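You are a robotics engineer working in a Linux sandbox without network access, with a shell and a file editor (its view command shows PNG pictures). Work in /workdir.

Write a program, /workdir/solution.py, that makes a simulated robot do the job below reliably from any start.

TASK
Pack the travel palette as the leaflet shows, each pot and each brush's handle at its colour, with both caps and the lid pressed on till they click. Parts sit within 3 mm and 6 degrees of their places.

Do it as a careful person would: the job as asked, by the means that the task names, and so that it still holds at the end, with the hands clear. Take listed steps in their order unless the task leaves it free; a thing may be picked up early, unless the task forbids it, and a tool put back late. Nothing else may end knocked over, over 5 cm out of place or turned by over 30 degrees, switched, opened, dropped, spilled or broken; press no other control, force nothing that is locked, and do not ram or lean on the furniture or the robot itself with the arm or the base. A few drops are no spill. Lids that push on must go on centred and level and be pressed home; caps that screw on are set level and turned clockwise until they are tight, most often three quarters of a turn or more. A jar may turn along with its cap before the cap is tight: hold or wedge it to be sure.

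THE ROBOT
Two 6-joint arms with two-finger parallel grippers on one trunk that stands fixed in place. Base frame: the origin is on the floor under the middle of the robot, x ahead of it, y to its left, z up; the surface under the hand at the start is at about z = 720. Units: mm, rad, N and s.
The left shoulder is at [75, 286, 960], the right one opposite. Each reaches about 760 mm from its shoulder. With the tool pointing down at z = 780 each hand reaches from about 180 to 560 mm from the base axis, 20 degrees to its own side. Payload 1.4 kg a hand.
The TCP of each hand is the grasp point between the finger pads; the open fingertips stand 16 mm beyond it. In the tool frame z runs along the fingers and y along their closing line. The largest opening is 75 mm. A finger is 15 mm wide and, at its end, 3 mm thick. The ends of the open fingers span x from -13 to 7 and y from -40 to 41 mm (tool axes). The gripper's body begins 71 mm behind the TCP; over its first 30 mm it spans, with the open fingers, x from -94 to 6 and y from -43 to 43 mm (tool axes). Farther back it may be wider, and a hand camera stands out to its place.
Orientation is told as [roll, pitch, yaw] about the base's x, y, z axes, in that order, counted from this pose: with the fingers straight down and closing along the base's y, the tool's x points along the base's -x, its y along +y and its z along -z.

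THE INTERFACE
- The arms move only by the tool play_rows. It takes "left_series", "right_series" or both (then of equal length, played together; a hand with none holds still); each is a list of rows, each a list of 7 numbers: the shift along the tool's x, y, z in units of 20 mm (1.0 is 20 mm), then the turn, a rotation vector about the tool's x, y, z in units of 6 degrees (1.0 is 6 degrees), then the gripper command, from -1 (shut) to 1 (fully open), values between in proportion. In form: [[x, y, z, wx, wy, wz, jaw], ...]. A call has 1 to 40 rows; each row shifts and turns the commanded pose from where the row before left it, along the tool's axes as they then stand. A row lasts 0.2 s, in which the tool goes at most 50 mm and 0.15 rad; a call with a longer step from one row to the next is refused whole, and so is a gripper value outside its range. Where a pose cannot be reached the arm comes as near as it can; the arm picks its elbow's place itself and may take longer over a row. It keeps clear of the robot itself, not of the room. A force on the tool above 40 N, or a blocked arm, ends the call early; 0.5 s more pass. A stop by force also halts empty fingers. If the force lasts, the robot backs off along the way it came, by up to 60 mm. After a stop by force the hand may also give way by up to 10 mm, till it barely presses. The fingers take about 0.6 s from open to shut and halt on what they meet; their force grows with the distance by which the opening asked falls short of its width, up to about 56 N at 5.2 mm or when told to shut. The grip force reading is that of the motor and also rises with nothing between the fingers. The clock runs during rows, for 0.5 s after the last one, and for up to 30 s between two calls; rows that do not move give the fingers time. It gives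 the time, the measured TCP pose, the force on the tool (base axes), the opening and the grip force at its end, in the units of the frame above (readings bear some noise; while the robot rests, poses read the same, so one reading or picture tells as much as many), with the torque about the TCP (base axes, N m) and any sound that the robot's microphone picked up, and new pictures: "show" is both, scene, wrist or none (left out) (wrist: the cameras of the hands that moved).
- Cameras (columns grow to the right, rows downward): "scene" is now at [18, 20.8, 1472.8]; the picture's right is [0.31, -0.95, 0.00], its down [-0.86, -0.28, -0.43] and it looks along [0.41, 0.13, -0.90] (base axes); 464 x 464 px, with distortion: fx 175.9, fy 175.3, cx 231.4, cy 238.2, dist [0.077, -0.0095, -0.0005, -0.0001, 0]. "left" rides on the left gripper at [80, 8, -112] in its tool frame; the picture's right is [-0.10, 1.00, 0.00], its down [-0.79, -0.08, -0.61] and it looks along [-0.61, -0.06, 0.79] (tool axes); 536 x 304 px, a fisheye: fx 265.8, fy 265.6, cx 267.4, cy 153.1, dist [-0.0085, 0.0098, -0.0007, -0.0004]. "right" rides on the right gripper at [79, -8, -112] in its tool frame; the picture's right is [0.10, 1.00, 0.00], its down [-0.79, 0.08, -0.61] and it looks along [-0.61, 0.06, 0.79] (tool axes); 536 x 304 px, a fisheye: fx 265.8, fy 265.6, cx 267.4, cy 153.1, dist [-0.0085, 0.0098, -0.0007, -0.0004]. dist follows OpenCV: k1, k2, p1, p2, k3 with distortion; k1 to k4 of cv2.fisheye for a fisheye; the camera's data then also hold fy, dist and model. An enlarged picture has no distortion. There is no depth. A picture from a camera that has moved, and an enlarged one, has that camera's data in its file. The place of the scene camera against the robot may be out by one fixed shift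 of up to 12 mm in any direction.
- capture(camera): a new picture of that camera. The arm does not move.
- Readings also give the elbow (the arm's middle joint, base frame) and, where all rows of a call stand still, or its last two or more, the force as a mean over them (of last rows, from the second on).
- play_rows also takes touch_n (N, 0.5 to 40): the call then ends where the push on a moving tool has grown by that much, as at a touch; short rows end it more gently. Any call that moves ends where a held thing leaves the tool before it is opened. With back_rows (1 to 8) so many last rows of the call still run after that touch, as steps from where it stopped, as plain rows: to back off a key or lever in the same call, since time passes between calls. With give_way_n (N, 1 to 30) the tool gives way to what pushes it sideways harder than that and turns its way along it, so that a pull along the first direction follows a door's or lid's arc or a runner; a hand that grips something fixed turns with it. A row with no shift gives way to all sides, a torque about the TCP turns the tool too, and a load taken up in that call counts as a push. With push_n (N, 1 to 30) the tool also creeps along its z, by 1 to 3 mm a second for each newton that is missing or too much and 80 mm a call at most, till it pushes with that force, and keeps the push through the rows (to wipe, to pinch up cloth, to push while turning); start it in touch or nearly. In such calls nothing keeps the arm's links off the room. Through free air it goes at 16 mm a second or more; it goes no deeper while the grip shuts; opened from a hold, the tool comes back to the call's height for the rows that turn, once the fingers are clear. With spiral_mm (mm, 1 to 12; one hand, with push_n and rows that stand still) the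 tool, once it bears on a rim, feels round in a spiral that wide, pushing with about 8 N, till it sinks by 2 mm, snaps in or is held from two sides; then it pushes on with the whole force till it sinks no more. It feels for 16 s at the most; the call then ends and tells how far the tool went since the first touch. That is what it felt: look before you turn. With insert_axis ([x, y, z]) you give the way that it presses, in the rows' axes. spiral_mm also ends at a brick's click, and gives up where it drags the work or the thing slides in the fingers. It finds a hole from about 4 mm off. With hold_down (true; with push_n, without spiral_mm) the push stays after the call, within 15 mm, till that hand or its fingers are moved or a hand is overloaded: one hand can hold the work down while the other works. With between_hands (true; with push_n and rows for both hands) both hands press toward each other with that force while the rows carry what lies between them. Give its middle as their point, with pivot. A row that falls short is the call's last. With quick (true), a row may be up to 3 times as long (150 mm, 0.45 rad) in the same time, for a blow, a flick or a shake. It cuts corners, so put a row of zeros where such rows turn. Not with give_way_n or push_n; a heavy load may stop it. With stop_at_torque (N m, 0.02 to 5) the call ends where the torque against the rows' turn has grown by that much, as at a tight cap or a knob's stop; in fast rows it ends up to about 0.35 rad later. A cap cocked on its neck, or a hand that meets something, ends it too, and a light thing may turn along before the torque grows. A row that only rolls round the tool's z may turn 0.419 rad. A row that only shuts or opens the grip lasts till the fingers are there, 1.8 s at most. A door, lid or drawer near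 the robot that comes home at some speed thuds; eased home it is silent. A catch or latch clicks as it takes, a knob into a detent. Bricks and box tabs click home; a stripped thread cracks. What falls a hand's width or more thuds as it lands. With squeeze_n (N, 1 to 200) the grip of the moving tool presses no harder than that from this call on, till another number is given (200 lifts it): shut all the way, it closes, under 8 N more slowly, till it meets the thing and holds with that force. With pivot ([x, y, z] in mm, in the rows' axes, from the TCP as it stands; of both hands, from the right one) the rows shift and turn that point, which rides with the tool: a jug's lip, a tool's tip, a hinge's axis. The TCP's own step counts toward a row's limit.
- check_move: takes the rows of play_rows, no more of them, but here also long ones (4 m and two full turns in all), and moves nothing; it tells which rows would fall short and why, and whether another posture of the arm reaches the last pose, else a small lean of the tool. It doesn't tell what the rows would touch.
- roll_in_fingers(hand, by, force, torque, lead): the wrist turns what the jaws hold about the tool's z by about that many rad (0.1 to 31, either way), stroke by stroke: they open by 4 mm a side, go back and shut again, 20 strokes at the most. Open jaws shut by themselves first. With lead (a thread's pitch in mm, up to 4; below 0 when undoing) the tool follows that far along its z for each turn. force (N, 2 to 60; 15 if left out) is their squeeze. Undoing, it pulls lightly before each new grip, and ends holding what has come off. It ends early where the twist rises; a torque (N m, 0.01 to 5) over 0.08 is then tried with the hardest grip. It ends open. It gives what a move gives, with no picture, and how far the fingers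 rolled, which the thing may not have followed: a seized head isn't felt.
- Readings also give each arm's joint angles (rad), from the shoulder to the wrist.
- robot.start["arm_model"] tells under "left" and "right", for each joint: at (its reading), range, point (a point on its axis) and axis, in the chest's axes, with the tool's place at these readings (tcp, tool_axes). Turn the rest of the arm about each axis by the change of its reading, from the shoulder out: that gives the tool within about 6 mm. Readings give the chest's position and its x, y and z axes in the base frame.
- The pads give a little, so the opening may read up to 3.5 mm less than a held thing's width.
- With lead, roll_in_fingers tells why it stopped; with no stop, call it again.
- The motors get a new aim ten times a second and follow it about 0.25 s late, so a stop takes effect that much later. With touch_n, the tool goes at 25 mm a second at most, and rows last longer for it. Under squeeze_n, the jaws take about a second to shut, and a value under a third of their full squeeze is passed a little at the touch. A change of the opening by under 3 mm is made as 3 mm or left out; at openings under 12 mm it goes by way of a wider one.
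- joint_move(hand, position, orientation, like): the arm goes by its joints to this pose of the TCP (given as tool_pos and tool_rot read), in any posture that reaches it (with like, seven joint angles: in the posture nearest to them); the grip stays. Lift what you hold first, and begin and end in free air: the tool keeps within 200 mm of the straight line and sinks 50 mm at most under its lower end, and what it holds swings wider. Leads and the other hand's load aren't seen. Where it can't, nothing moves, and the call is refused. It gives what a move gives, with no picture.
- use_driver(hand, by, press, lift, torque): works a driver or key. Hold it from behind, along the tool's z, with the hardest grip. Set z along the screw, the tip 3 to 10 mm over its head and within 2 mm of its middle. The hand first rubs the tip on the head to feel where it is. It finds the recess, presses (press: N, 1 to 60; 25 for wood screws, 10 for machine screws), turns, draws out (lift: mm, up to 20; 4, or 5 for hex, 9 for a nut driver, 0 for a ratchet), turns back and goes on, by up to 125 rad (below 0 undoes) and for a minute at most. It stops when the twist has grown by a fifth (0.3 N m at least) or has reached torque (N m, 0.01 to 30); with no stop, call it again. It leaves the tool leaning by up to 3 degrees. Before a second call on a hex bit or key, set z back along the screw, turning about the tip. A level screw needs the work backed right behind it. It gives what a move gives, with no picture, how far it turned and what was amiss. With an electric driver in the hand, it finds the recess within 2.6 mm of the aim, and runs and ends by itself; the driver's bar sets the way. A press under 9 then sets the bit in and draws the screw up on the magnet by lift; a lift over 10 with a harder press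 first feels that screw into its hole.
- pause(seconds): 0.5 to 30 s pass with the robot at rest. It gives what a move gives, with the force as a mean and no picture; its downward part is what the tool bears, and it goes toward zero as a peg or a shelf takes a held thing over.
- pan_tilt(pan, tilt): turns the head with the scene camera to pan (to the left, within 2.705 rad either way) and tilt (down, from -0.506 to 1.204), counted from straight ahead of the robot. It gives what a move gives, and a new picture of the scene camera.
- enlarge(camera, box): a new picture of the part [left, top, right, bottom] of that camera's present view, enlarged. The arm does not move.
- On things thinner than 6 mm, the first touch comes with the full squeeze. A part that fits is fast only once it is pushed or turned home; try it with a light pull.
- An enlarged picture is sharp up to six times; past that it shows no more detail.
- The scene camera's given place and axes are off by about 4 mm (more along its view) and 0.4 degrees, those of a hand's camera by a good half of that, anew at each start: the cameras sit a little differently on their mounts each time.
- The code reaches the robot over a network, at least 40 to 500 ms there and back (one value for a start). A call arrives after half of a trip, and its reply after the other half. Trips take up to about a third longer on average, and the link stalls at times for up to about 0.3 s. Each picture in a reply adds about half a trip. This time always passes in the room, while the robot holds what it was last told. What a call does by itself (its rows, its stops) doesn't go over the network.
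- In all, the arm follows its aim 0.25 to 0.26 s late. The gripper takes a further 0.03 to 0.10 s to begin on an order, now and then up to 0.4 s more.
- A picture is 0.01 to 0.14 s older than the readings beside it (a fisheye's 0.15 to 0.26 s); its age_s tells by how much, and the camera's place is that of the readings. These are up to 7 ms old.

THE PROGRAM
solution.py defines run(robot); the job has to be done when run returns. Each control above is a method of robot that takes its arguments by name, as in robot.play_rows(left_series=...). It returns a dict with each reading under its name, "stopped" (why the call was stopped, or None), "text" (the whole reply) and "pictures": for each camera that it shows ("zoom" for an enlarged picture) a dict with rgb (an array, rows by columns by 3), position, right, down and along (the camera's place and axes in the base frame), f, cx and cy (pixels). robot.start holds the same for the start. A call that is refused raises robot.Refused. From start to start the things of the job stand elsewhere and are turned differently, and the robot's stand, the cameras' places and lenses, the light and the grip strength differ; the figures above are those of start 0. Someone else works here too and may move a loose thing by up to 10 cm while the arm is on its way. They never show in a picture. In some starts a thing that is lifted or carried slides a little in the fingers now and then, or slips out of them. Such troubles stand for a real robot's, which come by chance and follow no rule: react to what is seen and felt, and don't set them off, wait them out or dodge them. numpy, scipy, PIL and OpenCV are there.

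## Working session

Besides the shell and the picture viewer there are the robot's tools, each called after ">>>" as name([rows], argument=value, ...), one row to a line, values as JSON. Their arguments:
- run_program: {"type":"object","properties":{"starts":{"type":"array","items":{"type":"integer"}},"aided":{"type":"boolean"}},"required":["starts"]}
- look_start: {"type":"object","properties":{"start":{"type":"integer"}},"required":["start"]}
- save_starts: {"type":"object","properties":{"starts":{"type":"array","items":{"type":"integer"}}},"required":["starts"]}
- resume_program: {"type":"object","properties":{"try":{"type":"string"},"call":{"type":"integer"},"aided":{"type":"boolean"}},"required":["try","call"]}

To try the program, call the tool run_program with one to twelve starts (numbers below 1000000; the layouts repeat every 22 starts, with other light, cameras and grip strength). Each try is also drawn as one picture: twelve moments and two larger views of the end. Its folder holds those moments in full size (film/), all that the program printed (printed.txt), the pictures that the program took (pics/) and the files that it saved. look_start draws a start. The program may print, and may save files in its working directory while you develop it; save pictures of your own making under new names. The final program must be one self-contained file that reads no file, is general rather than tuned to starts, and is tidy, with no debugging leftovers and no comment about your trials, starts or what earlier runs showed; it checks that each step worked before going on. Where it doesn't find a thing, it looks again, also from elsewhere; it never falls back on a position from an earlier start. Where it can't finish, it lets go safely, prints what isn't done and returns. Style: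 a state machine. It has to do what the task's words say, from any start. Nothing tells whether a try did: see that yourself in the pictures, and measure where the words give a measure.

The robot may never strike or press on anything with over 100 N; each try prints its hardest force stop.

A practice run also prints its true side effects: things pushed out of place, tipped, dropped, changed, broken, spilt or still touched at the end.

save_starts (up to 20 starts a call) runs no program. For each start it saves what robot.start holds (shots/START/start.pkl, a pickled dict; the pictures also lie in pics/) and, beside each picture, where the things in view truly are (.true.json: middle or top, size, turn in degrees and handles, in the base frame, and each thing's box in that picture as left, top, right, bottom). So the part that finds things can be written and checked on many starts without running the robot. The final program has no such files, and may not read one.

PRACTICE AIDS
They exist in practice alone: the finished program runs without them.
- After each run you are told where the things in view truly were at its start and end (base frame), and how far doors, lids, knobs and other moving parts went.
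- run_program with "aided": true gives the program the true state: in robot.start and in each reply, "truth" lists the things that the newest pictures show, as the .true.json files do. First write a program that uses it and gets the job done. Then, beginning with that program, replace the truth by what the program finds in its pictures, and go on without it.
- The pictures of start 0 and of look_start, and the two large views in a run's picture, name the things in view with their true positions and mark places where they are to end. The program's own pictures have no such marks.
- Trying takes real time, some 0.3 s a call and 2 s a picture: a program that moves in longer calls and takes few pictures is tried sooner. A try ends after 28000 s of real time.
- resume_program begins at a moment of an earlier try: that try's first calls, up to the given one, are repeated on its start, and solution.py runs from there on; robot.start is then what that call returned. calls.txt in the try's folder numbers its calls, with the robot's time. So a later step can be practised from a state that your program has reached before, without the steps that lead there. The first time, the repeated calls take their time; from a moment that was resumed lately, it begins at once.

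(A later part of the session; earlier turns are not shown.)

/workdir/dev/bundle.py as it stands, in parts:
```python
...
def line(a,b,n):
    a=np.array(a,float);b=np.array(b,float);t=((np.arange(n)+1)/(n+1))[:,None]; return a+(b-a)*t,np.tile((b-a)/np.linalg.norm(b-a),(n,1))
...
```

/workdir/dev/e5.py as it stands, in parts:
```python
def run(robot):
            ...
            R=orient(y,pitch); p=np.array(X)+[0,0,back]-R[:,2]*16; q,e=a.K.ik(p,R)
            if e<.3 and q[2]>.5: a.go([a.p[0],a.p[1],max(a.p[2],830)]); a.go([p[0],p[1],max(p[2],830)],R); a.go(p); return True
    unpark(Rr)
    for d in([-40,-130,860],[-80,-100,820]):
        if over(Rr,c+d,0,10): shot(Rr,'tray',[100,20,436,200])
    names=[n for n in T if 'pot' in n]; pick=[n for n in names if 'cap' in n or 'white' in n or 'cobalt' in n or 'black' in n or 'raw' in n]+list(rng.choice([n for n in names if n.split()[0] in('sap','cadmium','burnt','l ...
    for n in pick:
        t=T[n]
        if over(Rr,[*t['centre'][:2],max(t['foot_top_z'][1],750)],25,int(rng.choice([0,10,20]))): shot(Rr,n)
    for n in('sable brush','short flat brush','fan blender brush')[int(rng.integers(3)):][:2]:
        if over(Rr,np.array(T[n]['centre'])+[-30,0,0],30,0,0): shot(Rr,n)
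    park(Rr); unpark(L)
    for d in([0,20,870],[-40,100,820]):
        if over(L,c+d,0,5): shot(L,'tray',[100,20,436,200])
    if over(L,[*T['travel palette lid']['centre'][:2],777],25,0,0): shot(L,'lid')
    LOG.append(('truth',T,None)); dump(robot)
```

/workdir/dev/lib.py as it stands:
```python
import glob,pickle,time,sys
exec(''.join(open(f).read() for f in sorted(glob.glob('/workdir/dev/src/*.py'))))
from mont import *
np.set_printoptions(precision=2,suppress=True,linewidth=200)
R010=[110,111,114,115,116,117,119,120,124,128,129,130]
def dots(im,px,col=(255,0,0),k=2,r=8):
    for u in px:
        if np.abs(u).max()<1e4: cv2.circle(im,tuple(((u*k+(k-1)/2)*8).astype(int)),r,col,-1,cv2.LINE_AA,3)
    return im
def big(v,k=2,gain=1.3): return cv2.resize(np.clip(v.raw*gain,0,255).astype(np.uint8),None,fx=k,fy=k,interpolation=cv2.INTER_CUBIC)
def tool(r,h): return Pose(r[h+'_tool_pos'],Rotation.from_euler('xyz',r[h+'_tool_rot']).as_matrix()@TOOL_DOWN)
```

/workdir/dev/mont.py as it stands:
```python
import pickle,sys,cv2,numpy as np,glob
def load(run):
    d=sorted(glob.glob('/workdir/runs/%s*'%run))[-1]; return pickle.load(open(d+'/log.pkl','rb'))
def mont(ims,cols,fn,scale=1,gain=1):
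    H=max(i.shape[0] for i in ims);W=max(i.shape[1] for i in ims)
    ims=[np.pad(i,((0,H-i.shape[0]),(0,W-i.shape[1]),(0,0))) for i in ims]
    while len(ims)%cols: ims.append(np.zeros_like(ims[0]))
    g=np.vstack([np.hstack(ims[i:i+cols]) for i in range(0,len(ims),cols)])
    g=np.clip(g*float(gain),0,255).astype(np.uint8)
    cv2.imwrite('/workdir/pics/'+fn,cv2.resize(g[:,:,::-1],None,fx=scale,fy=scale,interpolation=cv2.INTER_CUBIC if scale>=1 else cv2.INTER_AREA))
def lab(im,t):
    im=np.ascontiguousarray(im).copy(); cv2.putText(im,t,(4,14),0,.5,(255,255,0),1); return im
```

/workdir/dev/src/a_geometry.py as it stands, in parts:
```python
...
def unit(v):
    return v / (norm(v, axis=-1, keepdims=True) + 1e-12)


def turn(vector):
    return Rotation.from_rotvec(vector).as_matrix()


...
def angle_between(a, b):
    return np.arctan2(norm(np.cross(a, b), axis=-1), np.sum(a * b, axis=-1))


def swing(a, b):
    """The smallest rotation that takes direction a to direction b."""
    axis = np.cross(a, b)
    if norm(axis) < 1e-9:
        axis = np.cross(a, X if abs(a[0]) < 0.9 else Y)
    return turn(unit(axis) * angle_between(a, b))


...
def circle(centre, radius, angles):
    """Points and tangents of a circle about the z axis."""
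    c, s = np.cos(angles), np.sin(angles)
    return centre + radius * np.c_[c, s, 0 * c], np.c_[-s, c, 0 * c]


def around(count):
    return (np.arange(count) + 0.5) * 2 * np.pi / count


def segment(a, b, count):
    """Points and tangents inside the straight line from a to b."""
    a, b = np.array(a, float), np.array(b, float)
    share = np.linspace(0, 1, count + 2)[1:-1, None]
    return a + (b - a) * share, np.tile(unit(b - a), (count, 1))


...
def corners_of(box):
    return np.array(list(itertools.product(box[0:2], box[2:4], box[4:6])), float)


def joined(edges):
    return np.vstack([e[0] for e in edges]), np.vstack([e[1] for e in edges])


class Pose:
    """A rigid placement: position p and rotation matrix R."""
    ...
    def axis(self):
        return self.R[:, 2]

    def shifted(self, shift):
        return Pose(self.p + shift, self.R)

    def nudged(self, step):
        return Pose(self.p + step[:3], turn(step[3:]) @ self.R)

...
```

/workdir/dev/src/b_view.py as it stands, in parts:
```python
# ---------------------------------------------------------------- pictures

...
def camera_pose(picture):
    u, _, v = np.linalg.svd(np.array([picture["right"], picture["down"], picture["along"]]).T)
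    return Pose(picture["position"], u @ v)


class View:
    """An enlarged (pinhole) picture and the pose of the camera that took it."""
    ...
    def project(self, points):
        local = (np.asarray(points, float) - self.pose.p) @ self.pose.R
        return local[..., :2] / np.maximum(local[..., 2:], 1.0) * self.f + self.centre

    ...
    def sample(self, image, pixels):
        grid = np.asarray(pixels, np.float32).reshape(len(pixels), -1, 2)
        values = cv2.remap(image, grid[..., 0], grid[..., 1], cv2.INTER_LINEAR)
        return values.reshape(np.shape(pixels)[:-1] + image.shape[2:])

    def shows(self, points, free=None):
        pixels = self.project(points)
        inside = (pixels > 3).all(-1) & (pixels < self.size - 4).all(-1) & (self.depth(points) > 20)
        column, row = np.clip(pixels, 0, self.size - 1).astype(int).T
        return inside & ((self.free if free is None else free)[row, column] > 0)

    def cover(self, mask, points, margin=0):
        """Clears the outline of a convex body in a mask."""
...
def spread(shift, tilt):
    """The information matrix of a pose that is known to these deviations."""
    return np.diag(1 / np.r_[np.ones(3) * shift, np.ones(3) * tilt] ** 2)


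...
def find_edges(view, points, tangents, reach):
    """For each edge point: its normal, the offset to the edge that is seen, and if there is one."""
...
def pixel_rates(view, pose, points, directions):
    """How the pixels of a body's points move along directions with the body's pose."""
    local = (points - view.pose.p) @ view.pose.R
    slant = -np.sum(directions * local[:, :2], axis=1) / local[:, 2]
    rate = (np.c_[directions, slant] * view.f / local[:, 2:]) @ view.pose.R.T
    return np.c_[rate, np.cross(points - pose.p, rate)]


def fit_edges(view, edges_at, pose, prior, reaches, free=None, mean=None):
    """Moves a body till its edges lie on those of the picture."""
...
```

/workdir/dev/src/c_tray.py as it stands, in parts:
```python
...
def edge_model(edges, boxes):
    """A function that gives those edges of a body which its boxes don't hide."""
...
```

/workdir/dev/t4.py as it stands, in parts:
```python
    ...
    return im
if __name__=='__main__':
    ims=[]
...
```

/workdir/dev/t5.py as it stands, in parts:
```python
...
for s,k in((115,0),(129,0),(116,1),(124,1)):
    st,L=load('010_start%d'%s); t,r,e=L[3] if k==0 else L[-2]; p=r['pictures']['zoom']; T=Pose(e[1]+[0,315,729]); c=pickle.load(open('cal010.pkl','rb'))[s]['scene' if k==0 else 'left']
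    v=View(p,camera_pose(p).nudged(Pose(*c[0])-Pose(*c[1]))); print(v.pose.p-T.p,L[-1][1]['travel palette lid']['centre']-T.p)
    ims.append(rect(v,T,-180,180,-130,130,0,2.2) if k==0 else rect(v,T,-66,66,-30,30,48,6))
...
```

View /workdir/pics/m.png

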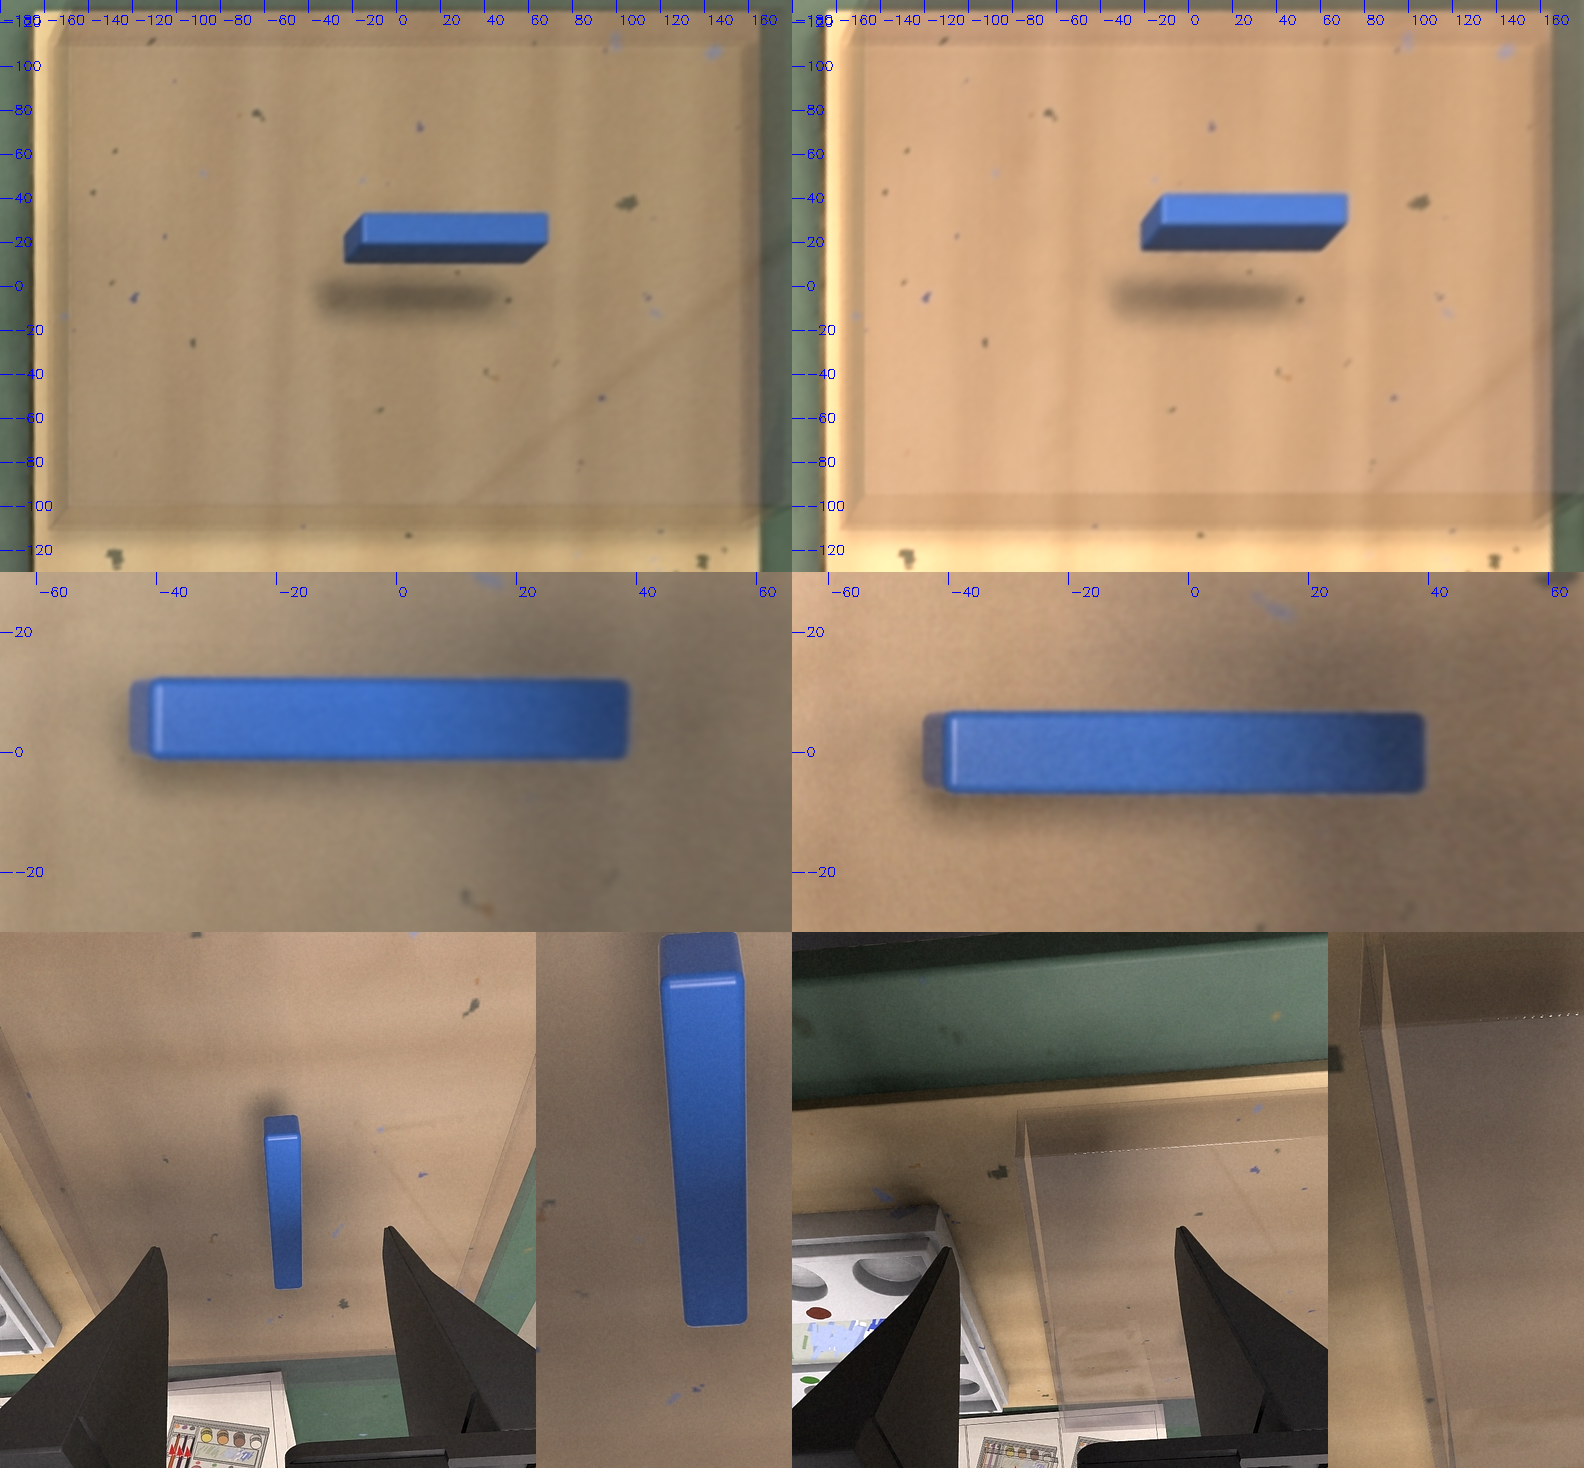

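```bash
cd /workdir/dev
cat > src/d_parts.py <<'E'
# ---------------------------------------------------------------- the parts

class Turned:
    """A body of revolution about z, given by rings (z, radius, paint above it, is a sharp edge)."""

    def __init__(self, rings):
        self.z, self.r = (np.array([ring[i] for ring in rings], float) for i in (0, 1))
        self.paints = [ring[2] for ring in rings[:-1]]
        self.sharp = [i for i, ring in enumerate(rings) if ring[3]]
        self.normals = unit(np.c_[np.diff(self.z), -np.diff(self.r)])
        self.rings = np.array([circle(Z * z, r, around(20))[0] for z, r in zip(self.z, self.r)])
        self.hull = self.rings.reshape(-1, 3)
        self.radius = self.r.max()

    def hidden(self, points, eye):
        share = (self.z - points[:, 2:]) / (eye[2] - points[:, 2:] + 1e-9)
        crossing = points[:, None, :2] + share[..., None] * (eye - points)[:, None, :2]
        return ((share > 1e-6) & (share < 1) & (norm(crossing, axis=2) < self.r - 0.4)).any(1)

    def edges(self, pose, eye):
        eye, edges = pose.inv(eye), []
        facing, distance = np.arctan2(eye[1], eye[0]), norm(eye[:2])
        for i in self.sharp:
            angles = facing + around(int(np.clip(2.2 * self.r[i], 12, 40)))
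            points, tangents = circle(Z * self.z[i], self.r[i], angles)
            rays = unit(eye - points)
            rays = np.c_[rays[:, 0] * np.cos(angles) + rays[:, 1] * np.sin(angles), rays[:, 2]]
            seen = (rays @ self.normals[i - 1:i + 1].T > 0.15).any(1)
            edges.append((points[seen], tangents[seen]))
        for i in np.flatnonzero(np.diff(self.z) > 5) if distance > 1.5 * self.radius else ():
            for side in (1, -1):
                angle = np.array([facing + side * np.arccos(self.r[i] / distance)])
                ends = [circle(Z * self.z[k], self.r[k], angle)[0][0] for k in (i, i + 1)]
                edges.append(segment(*ends, int((self.z[i + 1] - self.z[i]) / 3)))
        points, tangents = joined(edges)
        seen = ~self.hidden(points, eye)
        return pose(points[seen]), tangents[seen] @ pose.R.T

    def patches(self, pose, eye):
        """Convex pieces (points, paint), the farthest first."""
        level = pose.inv(eye)[2]
        below = [i for i in range(len(self.paints)) if self.z[i] + self.z[i + 1] < 2 * level]
        above = [i for i in reversed(range(len(self.paints))) if i not in below]
        return [(pose(self.rings[i:i + 2].reshape(-1, 3)), self.paints[i]) for i in above + below]


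class Bar:
    """The lid's handle, along x; the clear shell under it hardly shows."""

    def __init__(self, half, paint):
        x, y, z = half
        box = np.array([-x, x, -y, y, -z, z])
        lines = [segment((-x + 2, j * y, k * z), (x - 2, j * y, k * z), 22) for j in (1, -1) for k in (1, -1)]
        lines += [segment((i * x, 1 - y, k * z), (i * x, y - 1, k * z), 7) for i in (1, -1) for k in (1, -1)]
        lines += [segment((i * x, j * y, 1 - z), (i * x, j * y, z - 1), 5) for i in (1, -1) for j in (1, -1)]
        self.edges = edge_model(lines, box[None])
        self.hull, self.paints, self.radius = corners_of(box), [paint], y

    def patches(self, pose, eye):
        return [(pose(self.hull), self.paints[0])]


POT_HALF, CAP_HALF, LID_HALF = 18.5, 6.0, (159.0, 111.5)
LID_SHELL, HANDLE_HALF = 32.0, (39.6, 6.65, 8.0)
LID_DROP = LID_SHELL + HANDLE_HALF[2]


def pot_shape(paint, capped):
    """A pot about the middle of its capped height."""
    rings = [(0, 0, "white", False), (0, 15.0, "white", True), (2.0, 17, "white", True),
             (5.0, 17, paint, True), (22.0, 17, "white", True)]
    if capped:
        rings += [(25.0, 17.4, paint, True), (36.7, 17.4, paint, True), (37, 0, None, False)]
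    else:
        rings += [(25.0, 17, "white", True), (26.0, 14.0, "white", False), (33.0, 14.0, "white", True),
                  (33.0, 12.3, paint, paint != "white"), (33.0, 0, None, False)]
    return Turned([(z - POT_HALF, *rest) for z, *rest in rings])


def cap_shape(paint):
    return Turned([(-CAP_HALF, 0, paint, False), (-CAP_HALF, 17.4, paint, True),
                   (CAP_HALF - 0.3, 17.4, paint, True), (CAP_HALF, 0, None, False)])


def brush_shape(paint):
    """A brush's handle and ferrule about the middle of the whole brush, bristles toward z."""
    rings = [(-97.5, 0, paint, False), (-97.5, 2.8, paint, True), (-75, 3.6, paint, False),
             (-50, 4.3, paint, False), (-20, 5.0, paint, False), (10, 5.3, paint, False),
             (42.5, 5.0, "brass", True), (52, 4.7, "brass", False), (52, 0, None, False)]
    return Turned(rings)


@dataclass(eq=False)
class Part:
    name: str
    kind: str
    paint: str
    shape: object
    goal: Pose
    pose: Pose = None
    packed: bool = False

    @property
    def slim(self):
        return self.kind in ("brush", "lid")


def leaflet_parts():
    """All parts in the leaflet's order, with their places in the tray's frame."""
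    pots = {"red": "cadmium red", "green": "sap green", "black": "lamp black", "blue": "cobalt blue",
            "yellow": "lemon yellow", "orange": "raw sienna", "brown": "burnt sienna", "white": "titanium white"}
    brushes = {"black": "short flat", "purple": "fan blender", "orange": "sable"}
    open_pots = ("white", "blue")
    parts = [Part(name + " pot", "pot", paint, pot_shape(paint, paint not in open_pots), Pose(WELLS[paint] + Z * POT_HALF))
             for paint, name in pots.items()]
    parts += [Part(paint + " pot cap", "cap", paint, cap_shape(paint), Pose(WELLS[paint] + Z * (2 * POT_HALF - CAP_HALF)))
              for paint in open_pots]
    parts += [Part(name + " brush", "brush", paint, brush_shape(paint), Pose([0, SLOTS[paint], NOTCH + 5], swing(Z, X)))
              for paint, name in brushes.items()]
    lid = Part("lid", "lid", "azure", Bar(HANDLE_HALF, "azure"), Pose(Z * (LEDGE + LID_DROP), turn(Z * np.pi / 2)))
    return parts + [lid]


def match_colours(view, part, poses, slack, free):
    """Slides each pose across the view to where the part's colours match best; gives (quality, pose) pairs."""
    cell = 1.5 if not part.slim else 1.0
    middle, depth = view.project(poses[0].p), view.depth(poses[0].p)
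    step, margin = cell * view.f / depth, int(slack / cell)
    outline = (view.project(np.vstack([pose(part.shape.hull) for pose in poses])) - middle) / step
    low = np.maximum(np.floor(outline.min(0)) - 3, -200).astype(int)
    high = np.minimum(np.ceil(outline.max(0)) + 3, 200).astype(int)
    grid = middle + step * np.stack(np.meshgrid(*(np.arange(a - margin, b + margin) for a, b in zip(low, high))), -1)
    usable = view.sample(free, grid).astype(np.float32)
    paints = sorted(set(part.shape.paints))
    maps = {paint: view.sample(view.paint(paint), grid) for paint in paints}
    results = []
    for pose in poses:
        labels = np.zeros((high - low)[::-1], np.uint8)
        for points, paint in part.shape.patches(pose, view.pose.p):
            corners = ((view.project(points) - middle) / step - low).clip(-1e3, 1e3)
            cv2.fillConvexPoly(labels, cv2.convexHull((corners * 16).astype(np.int32)), paints.index(paint) + 1, shift=4)
        body = (labels > 0).astype(np.float32)
        surround = cv2.dilate(body, np.ones((5, 5))) - body
        total = -cv2.matchTemplate(maps[part.paint] * usable, surround, cv2.TM_CCORR)
        for i, paint in enumerate(paints):
            total += cv2.matchTemplate((2 * maps[paint] - 1) * usable, np.float32(labels == i + 1), cv2.TM_CCORR)
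        total /= 0.8 * cv2.matchTemplate(usable, body, cv2.TM_CCORR) + 0.2 * body.sum() + 1
        row, column = np.unravel_index(total.argmax(), total.shape)
        shift = view.pose.R[:, :2] @ [column - margin, row - margin] * cell
        results.append((float(total.max()), pose.shifted(shift)))
    return sorted(results, key=lambda result: -result[0])


def fit_part(view, part, pose, prior, free, mean=None):
    """Fits a part's edges from a pose that is within about 2 mm across the view."""
    reach = float(np.clip(np.round(2.2 * view.f / view.depth(pose.p)), 2, 7))
    fit = fit_edges(view, part.shape.edges, pose, prior, (reach, (reach + 2) // 2, 2, 2), free, mean)
    fit.colour = match_colours(view, part, [fit.pose], 0, free)[0][0]
    return fit


def stances(part):
    """The ways in which a pot or cap may stand, lean or lie."""
    tilts = [(0, 0)] + [(25 * DEG, a) for a in around(8)]
    if part.kind == "pot":
        tilts += [(90 * DEG, a) for a in around(16)] + [(180 * DEG, 0)]
    return [turn(tilt * np.array([np.cos(a), np.sin(a), 0])) for tilt, a in tilts]


def rough_places(view, part, area, free):
    """Lists of poses, one list for each patch of the part's colour that may be the part."""
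    cell = 1.5 if part.slim else 3.0
    height = {"pot": 20, "cap": 8, "brush": 19, "lid": LID_DROP}[part.kind]
    frame, (x0, x1, y0, y1) = area
    plane = frame(np.stack(np.meshgrid(np.arange(x0, x1, cell), np.arange(y0, y1, cell), [height]), -1)[:, :, 0])
    pixels = view.project(plane)
    flat = view.sample(view.paint(part.paint) * free, pixels) * (view.depth(plane) > 20)
    if not part.slim:
        blob = cv2.GaussianBlur(flat, (0, 0), 3) - 0.7 * cv2.blur(flat, (25, 25))
        peaks = np.argwhere((blob == cv2.dilate(blob, np.ones((9, 9)))) & (blob > 0.2))
        peaks = sorted(peaks, key=lambda peak: -blob[tuple(peak)])[:5]
        return [[Pose(plane[tuple(peak)], R) for R in stances(part)] for peak in peaks]
    count, labels = cv2.connectedComponents(cv2.morphologyEx(np.uint8(flat > 0.5), cv2.MORPH_CLOSE, np.ones((3, 3))))
    places = []
    for label in np.flatnonzero(np.bincount(labels.ravel())[1:] > 120) + 1:
        points = plane[labels == label]
        variances, axes = np.linalg.eigh(np.cov(points.T))
        length, width = np.sqrt(12 * variances[:0:-1])
        if part.kind == "brush" and 70 < length < 190 and width < 25:
            places += [[Pose(points.mean(0) + 22 * along, swing(Z, along))] for along in (axes[:, 2], -axes[:, 2])]
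        elif part.kind == "lid" and 55 < length < 125 and width < 40:
            yaw = np.arctan2(axes[1, 2], axes[0, 2])
            places.append([Pose(points.mean(0), turn(Z * (yaw + a * DEG))) for a in range(-8, 9, 2)])
    return places


def search_part(view, part, area, ground, free):
    """Looks for a part all over an area (frame, limits); gives fits, the best first."""
    fits = []
    for poses in rough_places(view, part, area, free):
        poses = [ground.rested(part, pose, view.pose.p) for pose in poses]
        for quality, pose in match_colours(view, part, poses, 25 if part.kind == "brush" else 12, free)[:3]:
            if quality > 0.1:
                pose = ground.rested(part, pose, view.pose.p)
                fits.append(fit_part(view, part, pose, spread(4, 0.05 if part.slim else 0.2), free))
    return sorted(fits, key=lambda fit: -fit.score)


E
cat >> src/b_view.py <<'E'
E
sed -i 's/    "azure": /    "brass": ((32, 56), (0.50, 2), (0.15, 9)),\n    "azure": /' src/b_view.py
cat > t6.py <<'E'
from lib import *
class G:
    def __init__(s,T): s.T=T
    def rested(s,part,pose,eye):
        drop={'brush':19.5,'lid':LID_DROP}.get(part.kind) or -(part.shape.hull@pose.R[2]).min()
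        for z in(729,720):
            p=eye+(pose.p-eye)*(z+drop-eye[2])/(pose.p[2]-eye[2]); l=s.T.inv(p)
            if abs(l[0])<165 and abs(l[1])<440 or part.slim: break
        return Pose(p,pose.R)
cal=pickle.load(open('cal010.pkl','rb'))
def true_of(T,part):
    return T.get('travel palette lid' if part.kind=='lid' else part.name)
if __name__=='__main__':
  ims=[]
  for s in R010:
    st,L=load('010_start%d'%s); T=Pose(L[1][2][1]+[0,0,729]); c=cal[s]['scene']; line=[]; t0=time.time()
    v=View(L[2][1]['pictures']['zoom'],Pose(*c[0]),c[2]); v2=View(L[3][1]['pictures']['zoom'],Pose(*c[0]),c[2]); im=big(v)
    for part in leaflet_parts():
        w=v2 if part.kind=='lid' else v
        F=search_part(w,part,(T,(-240,280,-520,520)),G(T),w.free); t=true_of(L[-1][1],part)
        if not F: line.append(part.paint+part.kind[0]+':NONE'); continue
        f=F[0]; o=[g.score for g in F if norm(g.pose.p-f.pose.p)>15 or g.pose.axis@f.pose.axis<.5]
        e=norm(f.pose.p[:2]-t['centre'][:2]); tl=np.degrees(angle_between(f.pose.axis,Z))-t['tilt']
        line.append('%s%s %.2f+%.2f/%.1f%s'%(part.paint[:3],part.kind[0],f.support,f.colour,max(o,default=0),'' if e<3.5 and abs(tl)<5 else ' [e%.0f t%.0f]'%(e,tl)))
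        if w is v: dots(im,v.project(part.shape.edges(f.pose,v.pose.p)[0]),(0,255,255))
    print(s,'%.1fs'%(time.time()-t0),'|'.join(line)); ims.append(im)
  mont([ims[i] for i in(0,3,4,11)],2,'m.png',scale=.8)
E
python3 t6.py
```

```text
110 1.6s redp 0.82+0.47/0.0 [e0 t22]|grep 0.97+0.61/0.0 [e2 t24]|blap 0.83+0.60/0.9|blup 0.77+0.35/0.5|yelp 0.83+0.65/0.9 [e1 t25]|orap 0.90+0.44/0.8 [e0 t23]|brop 0.78+0.34/0.0|whip 0.75+0.84/1.6|whic 0.93+0.81/1.1 [e101 t5]|bluc 0.87+0.87/0.0|blackb:NONE|purb 0.89+0.34/0.8|orab 0.97+0.56/0.9|azurel:NONE
111 1.4s redp 0.96+0.54/0.0 [e2 t26]|grep 0.98+0.66/0.0 [e2 t27]|blap 0.84+0.62/1.0|blup 0.73+0.47/0.5|yelp 0.83+0.68/0.0 [e1 t21]|orap 0.86+0.43/0.8|brop 0.94+0.52/0.0 [e2 t26]|whip 0.75+0.86/1.5|whic 0.72+0.81/1.1 [e112 t-22]|bluc 0.88+0.67/0.0 [e2 t8]|blackb:NONE|purb 0.90+0.45/0.9 [e4 t1]|orab 0.95+0.61/1.0|azul 0.95+0.15/0.0
114 1.5s redp 0.84+0.58/0.0 [e2 t26]|grep 0.96+0.67/0.0 [e1 t26]|blap 0.84+0.67/1.0|blup 0.79+0.39/0.3|yelp 0.88+0.68/1.0 [e2 t27]|orap 0.96+0.47/0.8|brop 0.92+0.54/0.0 [e1 t25]|whip 0.75+0.88/1.5|whic 0.70+0.79/1.0 [e115 t-23]|bluc 0.95+0.81/0.0 [e4 t27]|blackb:NONE|purb 0.95+0.40/0.9|orab 0.98+0.54/0.9|azul 0.98+0.25/0.0
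115 1.4s redp 0.99+0.61/0.0 [e1 t26]|grep 0.93+0.68/0.0 [e2 t28]|blap 0.87+0.54/1.0|blup 0.78+0.55/0.5|yelp 0.81+0.77/1.0|orap 0.97+0.49/0.8|brop 0.93+0.55/0.0 [e2 t27]|whip 0.80+0.86/1.5|whic 0.82+0.90/1.5 [e4 t28]|bluc 0.88+0.73/0.0 [e2 t5]|blab 0.94+0.16/0.0|purb 0.93+0.48/1.0|orab 0.96+0.67/1.1|azul 0.96+0.15/0.0
116 1.5s redp 0.99+0.59/0.0 [e2 t26]|grep 0.96+0.70/0.0 [e1 t24]|blap 0.84+0.66/1.1|blup 0.79+0.43/0.4|yelp 0.88+0.68/1.0 [e2 t25]|orap 0.39+0.50/0.0 [e344 t89]|brop 1.00+0.55/0.0 [e1 t24]|whip 0.76+0.88/1.5|whic 0.98+0.90/1.7|bluc 0.97+0.67/0.0|blackb:NONE|purb 0.92+0.45/0.9|orab 0.96+0.62/0.9|azul 0.98+0.21/0.0
117 1.5s redp 1.00+0.57/0.0 [e3 t26]|grep 0.97+0.69/0.0 [e1 t20]|blap 0.95+0.39/0.9 [e1 t20]|blup 0.92+0.41/0.4|yelp 0.89+0.74/0.0 [e3 t26]|orap 0.87+0.48/0.9 [e1 t20]|brop 1.00+0.57/0.0 [e3 t24]|whip 0.84+0.87/1.6|whic 0.91+0.80/1.2 [e94 t0]|bluc 0.89+0.74/0.0 [e2 t27]|blackb:NONE|purb 0.89+0.45/1.0 [e5 t1]|orab 0.98+0.60/1.0|azurel:NONE
119 1.5s redp 0.99+0.59/0.0 [e1 t26]|grep 0.91+0.67/0.0 [e2 t27]|blap 0.99+0.63/1.1 [e2 t29]|blup 0.83+0.54/0.5|yelp 0.85+0.68/1.0 [e2 t25]|orap 0.89+0.55/0.8 [e1 t22]|brop 1.00+0.54/0.0 [e1 t25]|whip 0.77+0.87/1.5|whic 0.93+0.87/1.7|bluc 0.90+0.70/0.0 [e2 t7]|blab 0.96+0.12/0.0|purb 0.90+0.53/1.0 [e4 t1]|orab 0.94+0.71/1.0|azul 0.92+0.11/0.0
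120 1.4s redp 0.84+0.49/0.0|grep 0.86+0.58/0.0|blap 0.90+0.62/1.1|blup 0.81+0.47/0.5|yelp 0.71+0.72/1.0|orap 0.59+0.64/1.1 [e27 t90]|brop 0.82+0.55/0.0|whip 0.81+0.87/1.4|whic 0.95+0.91/1.4|bluc 0.98+0.78/0.0|blab 0.55+0.16/0.0 [e294 t-0]|purb 0.92+0.37/0.8|orab 0.99+0.52/0.7|azul 0.96+0.14/0.0
124 1.5s redp 0.94+0.51/0.0 [e1 t23]|grep 0.96+0.67/0.0 [e2 t24]|blap 0.97+0.38/1.0 [e1 t27]|blup 0.85+0.34/0.5|yelp 0.66+0.75/0.9|orap 0.85+0.28/0.9|brop 0.85+0.38/0.0|whip 0.82+0.81/1.5|whic 0.90+0.79/1.1 [e114 t-22]|bluc 0.68+0.82/0.0 [e0 t-10]|blackb:NONE|purb 0.87+0.43/0.9 [e4 t1]|orab 0.96+0.61/1.0|azurel:NONE
128 1.5s redp 1.00+0.53/0.0 [e3 t25]|grep 1.00+0.66/0.0 [e2 t24]|blap 0.82+0.44/0.7|blup 0.84+0.39/0.4|yelp 0.74+0.74/0.0|orap 0.86+0.40/0.8 [e2 t23]|brop 1.00+0.54/0.0 [e2 t24]|whip 0.79+0.89/1.6|whic 0.93+0.91/1.7|bluc 0.93+0.69/0.0 [e2 t24]|blab 0.50+0.12/0.6 [e232 t0]|purb 0.86+0.38/0.9 [e6 t1]|orab 0.96+0.56/1.0|azurel:NONE
129 1.5s redp 0.99+0.59/0.0 [e1 t26]|grep 0.98+0.67/0.0 [e2 t26]|blap 0.82+0.49/0.8|blup 0.83+0.38/0.5|yelp 0.85+0.73/1.0 [e0 t22]|orap 0.94+0.46/0.9|brop 1.00+0.56/0.0 [e1 t26]|whip 0.78+0.86/1.5|whic 0.98+0.89/1.7|bluc 0.84+0.85/0.0|blackb:NONE|purb 0.94+0.39/0.9|orab 0.97+0.56/0.8|azurel:NONE
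130 1.4s redp 0.85+0.53/0.0 [e3 t25]|grep 0.94+0.74/0.0 [e3 t23]|blap 0.95+0.56/0.9 [e1 t24]|blup 0.92+0.39/0.0|yelp 0.89+0.73/0.0 [e5 t29]|orap 0.87+0.28/0.8|brop 1.00+0.59/0.0 [e4 t25]|whip 0.81+0.80/1.5|whic 0.98+0.88/1.7|bluec:NONE|blab 0.91+0.08/0.0 [e5 t2]|purb 0.89+0.46/1.1|orab 0.96+0.64/1.0|azurel:NONE
```

View /workdir/pics/m.png

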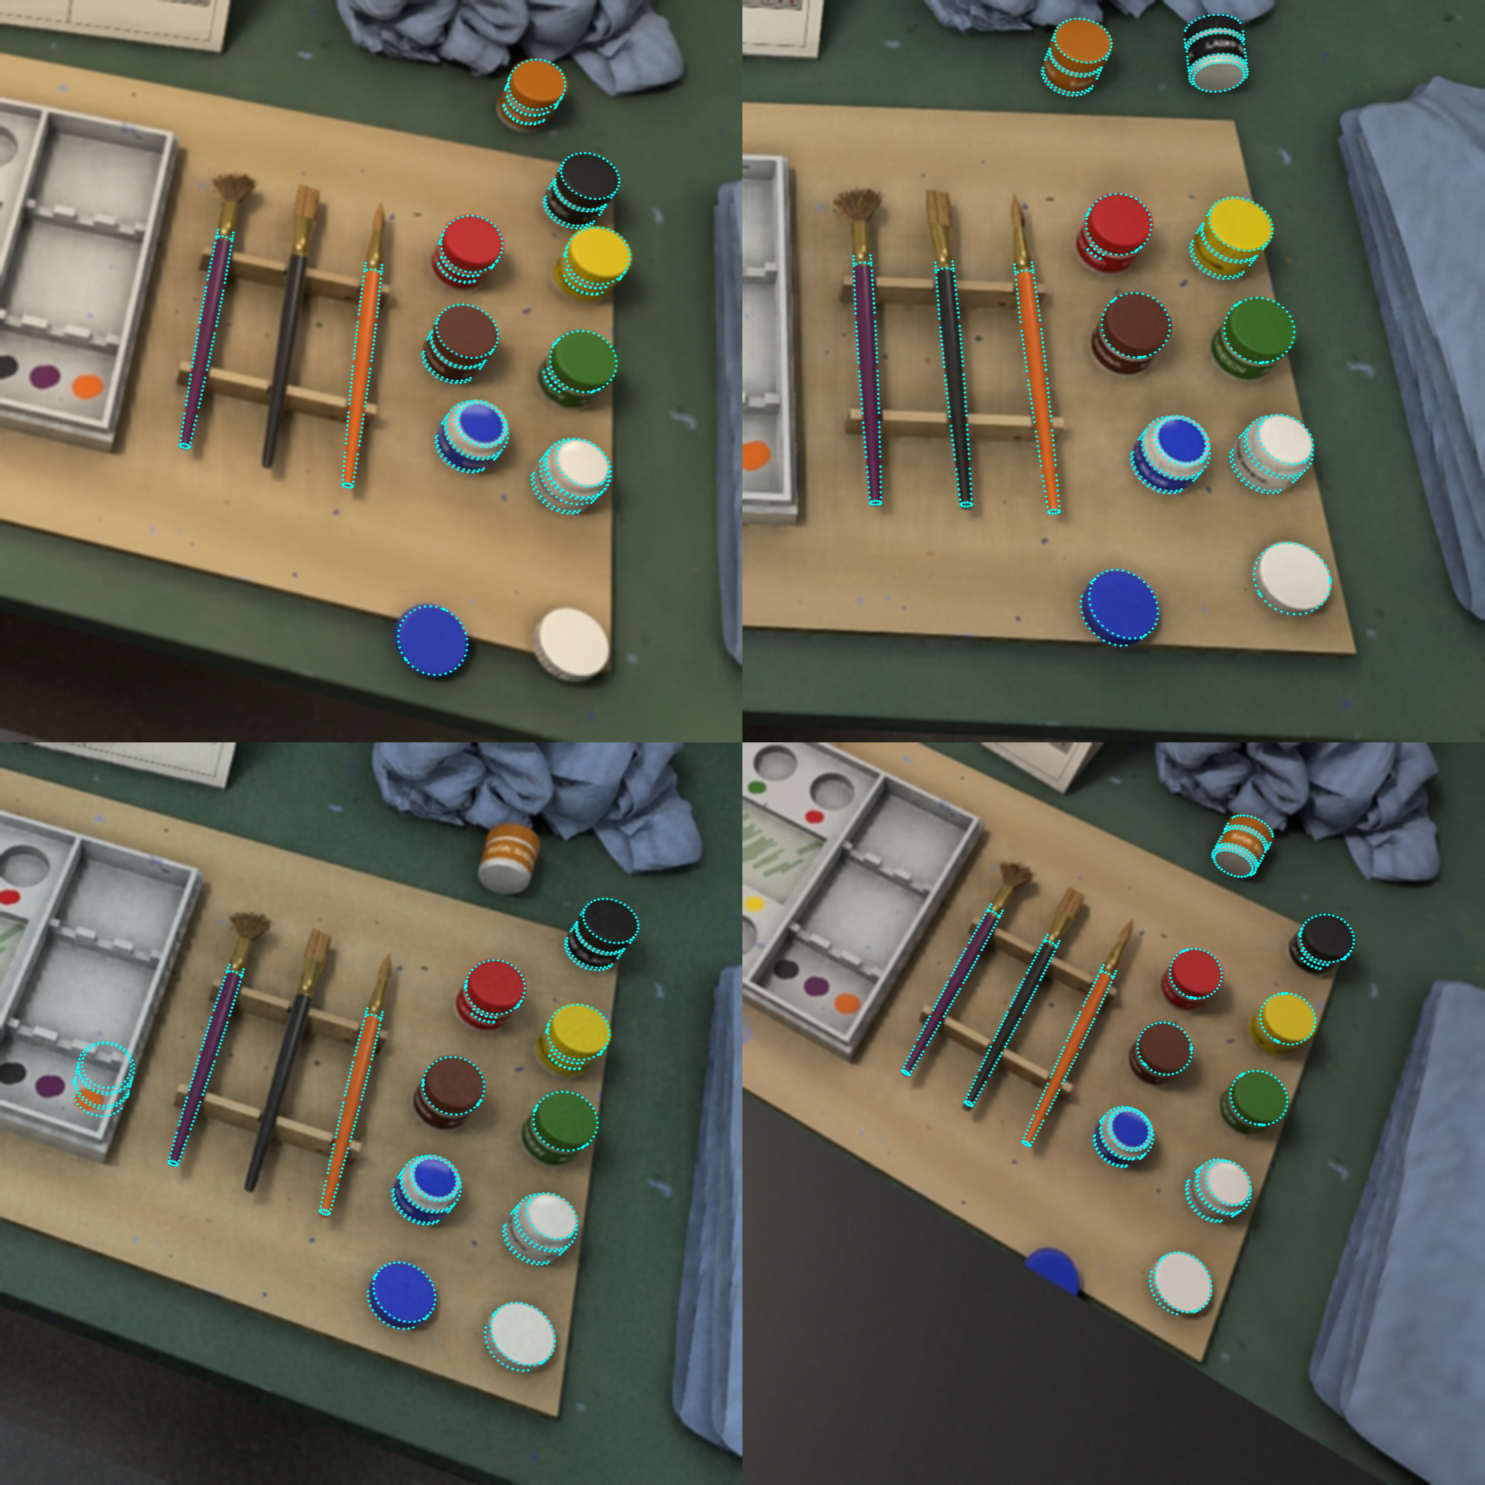

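```bash
cd /workdir/dev; cat >> src/b_view.py <<'E'
E
cat > t7.py <<'E'
from t6 import *
FZ=[(16,-5,2.4),(8,-12,3.3),(0,-19,4.8),(-12,-27,6.8),(-25,-45,12.1),(-40,-70,18.6),(-54,-94,24.1),(-66,-94,27)]
def handmask(v,tp,w):
    for s in(1,-1):
        for a,b in zip(FZ,FZ[1:]):
            v.cover(v.free,tp([(x,s*(w+y),z) for z,x0,t in(a,b) for x in(x0,5.8) for y in(0,t)]),12)
    v.cover(v.free,tp(corners_of((-94,7,-65,65,-100,-60))),10)
def instances():
  I=[]
  for s in R010:
    st,L=load('010_start%d'%s); TT=L[-1][1]
    for t,r,e in L[4:-1]:
        if t=='tray': continue
        h=e[2]; c=cal[s][h]; p=r['pictures']['zoom']; cp=camera_pose(p); cam=cp.nudged(Pose(*c[0])-Pose(*c[1])); v=View(p,cam,c[2]); handmask(v,cam@cp.inv@tool(e[0],h),37.5)
        tr={x['name']:x for x in r['truth']}
        for part in leaflet_parts():
            x=true_of(tr,part)
            if x is None: continue
            if part.kind=='pot':
                if x['tilt']>80: P=Pose(x['centre'],swing(Z,X))
                else: P=Pose([*x['centre'][:2],x['foot_top_z'][0]+18.5])
            elif part.kind=='cap':
                if x['tilt']>2: continue
                P=Pose(x['centre'])
            elif part.kind=='brush':
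                if 'brush' not in t: continue
                P=Pose(x['centre'],swing(Z,X))
            else:
                if t!='lid': continue
                P=Pose([*x['centre'][:2],769],turn(Z*x['yaw']*DEG))
            if v.shows(P(part.shape.hull)).mean()<(.95 if not part.slim else .6) or v.depth(P.p)>230: continue
            q,g=match_colours(v,part,[P],15,v.free)[0]
            f=fit_part(v,part,g,spread(5,.03),v.free); f=fit_part(v,part,f.pose,spread(5,.03),v.free,g); I.append((s,v,part,f,P))
  return I
if __name__=='__main__':
  I=instances(); print(len(I))
  # shape bundle
  import collections
  groups=collections.defaultdict(list)
  for s,v,part,f,P in I:
    k=part.kind+('open' if part.kind=='pot' and part.paint in('white','blue') else '')
    groups[k].append([v,part,f,P])
  for k,g in groups.items():
    if k=='lid': print('lid',[(round(x[2].support,2),round(x[2].colour,2)) for x in g]); continue
    sh=g[0][1].shape; z,r=sh.z.copy(),sh.r.copy(); n=len(z); sharp=[i for i in range(n) if any(i in x[1].shape.sharp for x in g)]
    def mk(part,z,r): return Turned([(z[i],r[i],(part.shape.paints+[None])[i],i in part.shape.sharp) for i in range(n)])
    for it in range(6):
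        H=np.eye(2*n)*1.;b=np.zeros(2*n)
        for x in g:
            v,part,f,P=x; part.shape=mk(part,z,r); pr=spread(5,.03); f=fit_edges(v,part.shape.edges,f.pose,pr,(3,2),v.free,Pose(f.pose.p,P.R)); x[2]=f
            if f.support<.5: continue
            Q,T=part.shape.edges(f.pose,v.pose.p); ok=v.shows(Q); Q,T=Q[ok],T[ok]; ac,off,fo=find_edges(v,Q,T,3); w=fo/(1+(off/.7)**2); A=pixel_rates(v,f.pose,Q,ac)
            l=f.pose.inv(Q); rad=norm(l[:,:2],axis=1); B=np.zeros((len(Q),2*n)); er=np.c_[l[:,:2]/rad[:,None],0*rad]@f.pose.R.T
            d=np.hypot(l[:,2:]-z,rad[:,None]-r); j=d.argmin(1); on=d.min(1)<1e-3
            for i in range(len(Q)):
                if on[i]: B[i,j[i]]=A[i,:3]@f.pose.axis; B[i,n+j[i]]=A[i,:3]@er[i]
                else:
                    a=np.searchsorted(z,l[i,2])-1; u=(l[i,2]-z[a])/(z[a+1]-z[a]); B[i,n+a]=(1-u)*A[i,:3]@er[i]; B[i,n+a+1]=u*A[i,:3]@er[i]
            M=np.c_[B,off]; S=np.linalg.solve((A.T*w)@A+pr,(A.T*w)@M); Mp=M-A@S; H+=(B.T*w)@Mp[:,:-1]; b+=(B.T*w)@Mp[:,-1]
        d=np.linalg.solve(H,b); z[1:-1]+=d[1:n-1]; r[1:-1]+=d[n+1:-1]; z[0]=z[1]; z[-1]=z[-2]+(.3 if k in('pot','cap') else 0)
        if k[:3]=='pot': sc=17/r[3:5].mean(); z*=sc; r*=sc
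    dd=np.array([x[2].pose.p-x[3].p for x in g])
    print(k,len(g),'sup',np.percentile([x[2].support for x in g],[10,50,90]),'dpos',np.median(dd,0)); print('  z',z+(18.5 if k[:3]=='pot' else 0)); print('  r',r)
  ims=[]
  for k,g in groups.items():
    for v,part,f,P in g[1::max(1,len(g)//5)][:5]:
        im=big(v,3,1.5); dots(im,v.project(part.shape.edges(f.pose,v.pose.p)[0]),(0,255,255),3,10); u=(v.project(f.pose.p)*3).astype(int); h=int((30 if not part.slim else 80)*v.f/v.depth(f.pose.p)*3)
        im=np.pad(im,((h,h),(h,h),(0,0))); ims.append(cv2.resize(im[max(0,u[1]):u[1]+2*h,max(0,u[0]):u[0]+2*h],(300,300),interpolation=cv2.INTER_AREA))
  mont(ims,5,'m.png')
E
python3 t7.py
```

```text
251
potopen 67 sup [0.71 0.82 0.91] dpos [-0.49 -0.98 -2.13]
  z [ 0.13  0.13  0.87  4.44 21.4  24.69 25.95 32.73 32.85 32.85]
  r [ 0.   14.89 16.63 16.92 17.08 17.02 13.2  13.56 12.09  0.  ]
pot 101 sup [0.8  0.88 0.94] dpos [ 0.18  0.33 -0.14]
  z [ 0.08  0.08  1.57  5.23 21.56 25.07 36.19 36.49]
  r [ 0.   15.21 16.72 16.86 17.14 17.29 17.32  0.  ]
cap 28 sup [0.85 0.93 0.97] dpos [ 1.21 -1.6  -1.65]
  z [-6.29 -6.29  4.81  5.11]
  r [ 0.   17.72 17.54  0.  ]
brush 43 sup [0.73 0.86 0.93] dpos [ 1.27  1.39 -3.41]
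  z [-98.48 -98.48 -75.   -50.   -20.    10.    42.39  52.    52.  ]
  r [0.   3.09 3.55 4.08 4.61 5.31 5.09 4.57 0.  ]
lid [(0.99, 0.59), (0.94, 0.56), (0.97, 0.61), (0.95, 0.62), (0.91, 0.7), (0.92, 0.63), (0.83, 0.64), (0.93, 0.67), (0.95, 0.62), (0.91, 0.72), (0.94, 0.61), (0.87, 0.7)]
```

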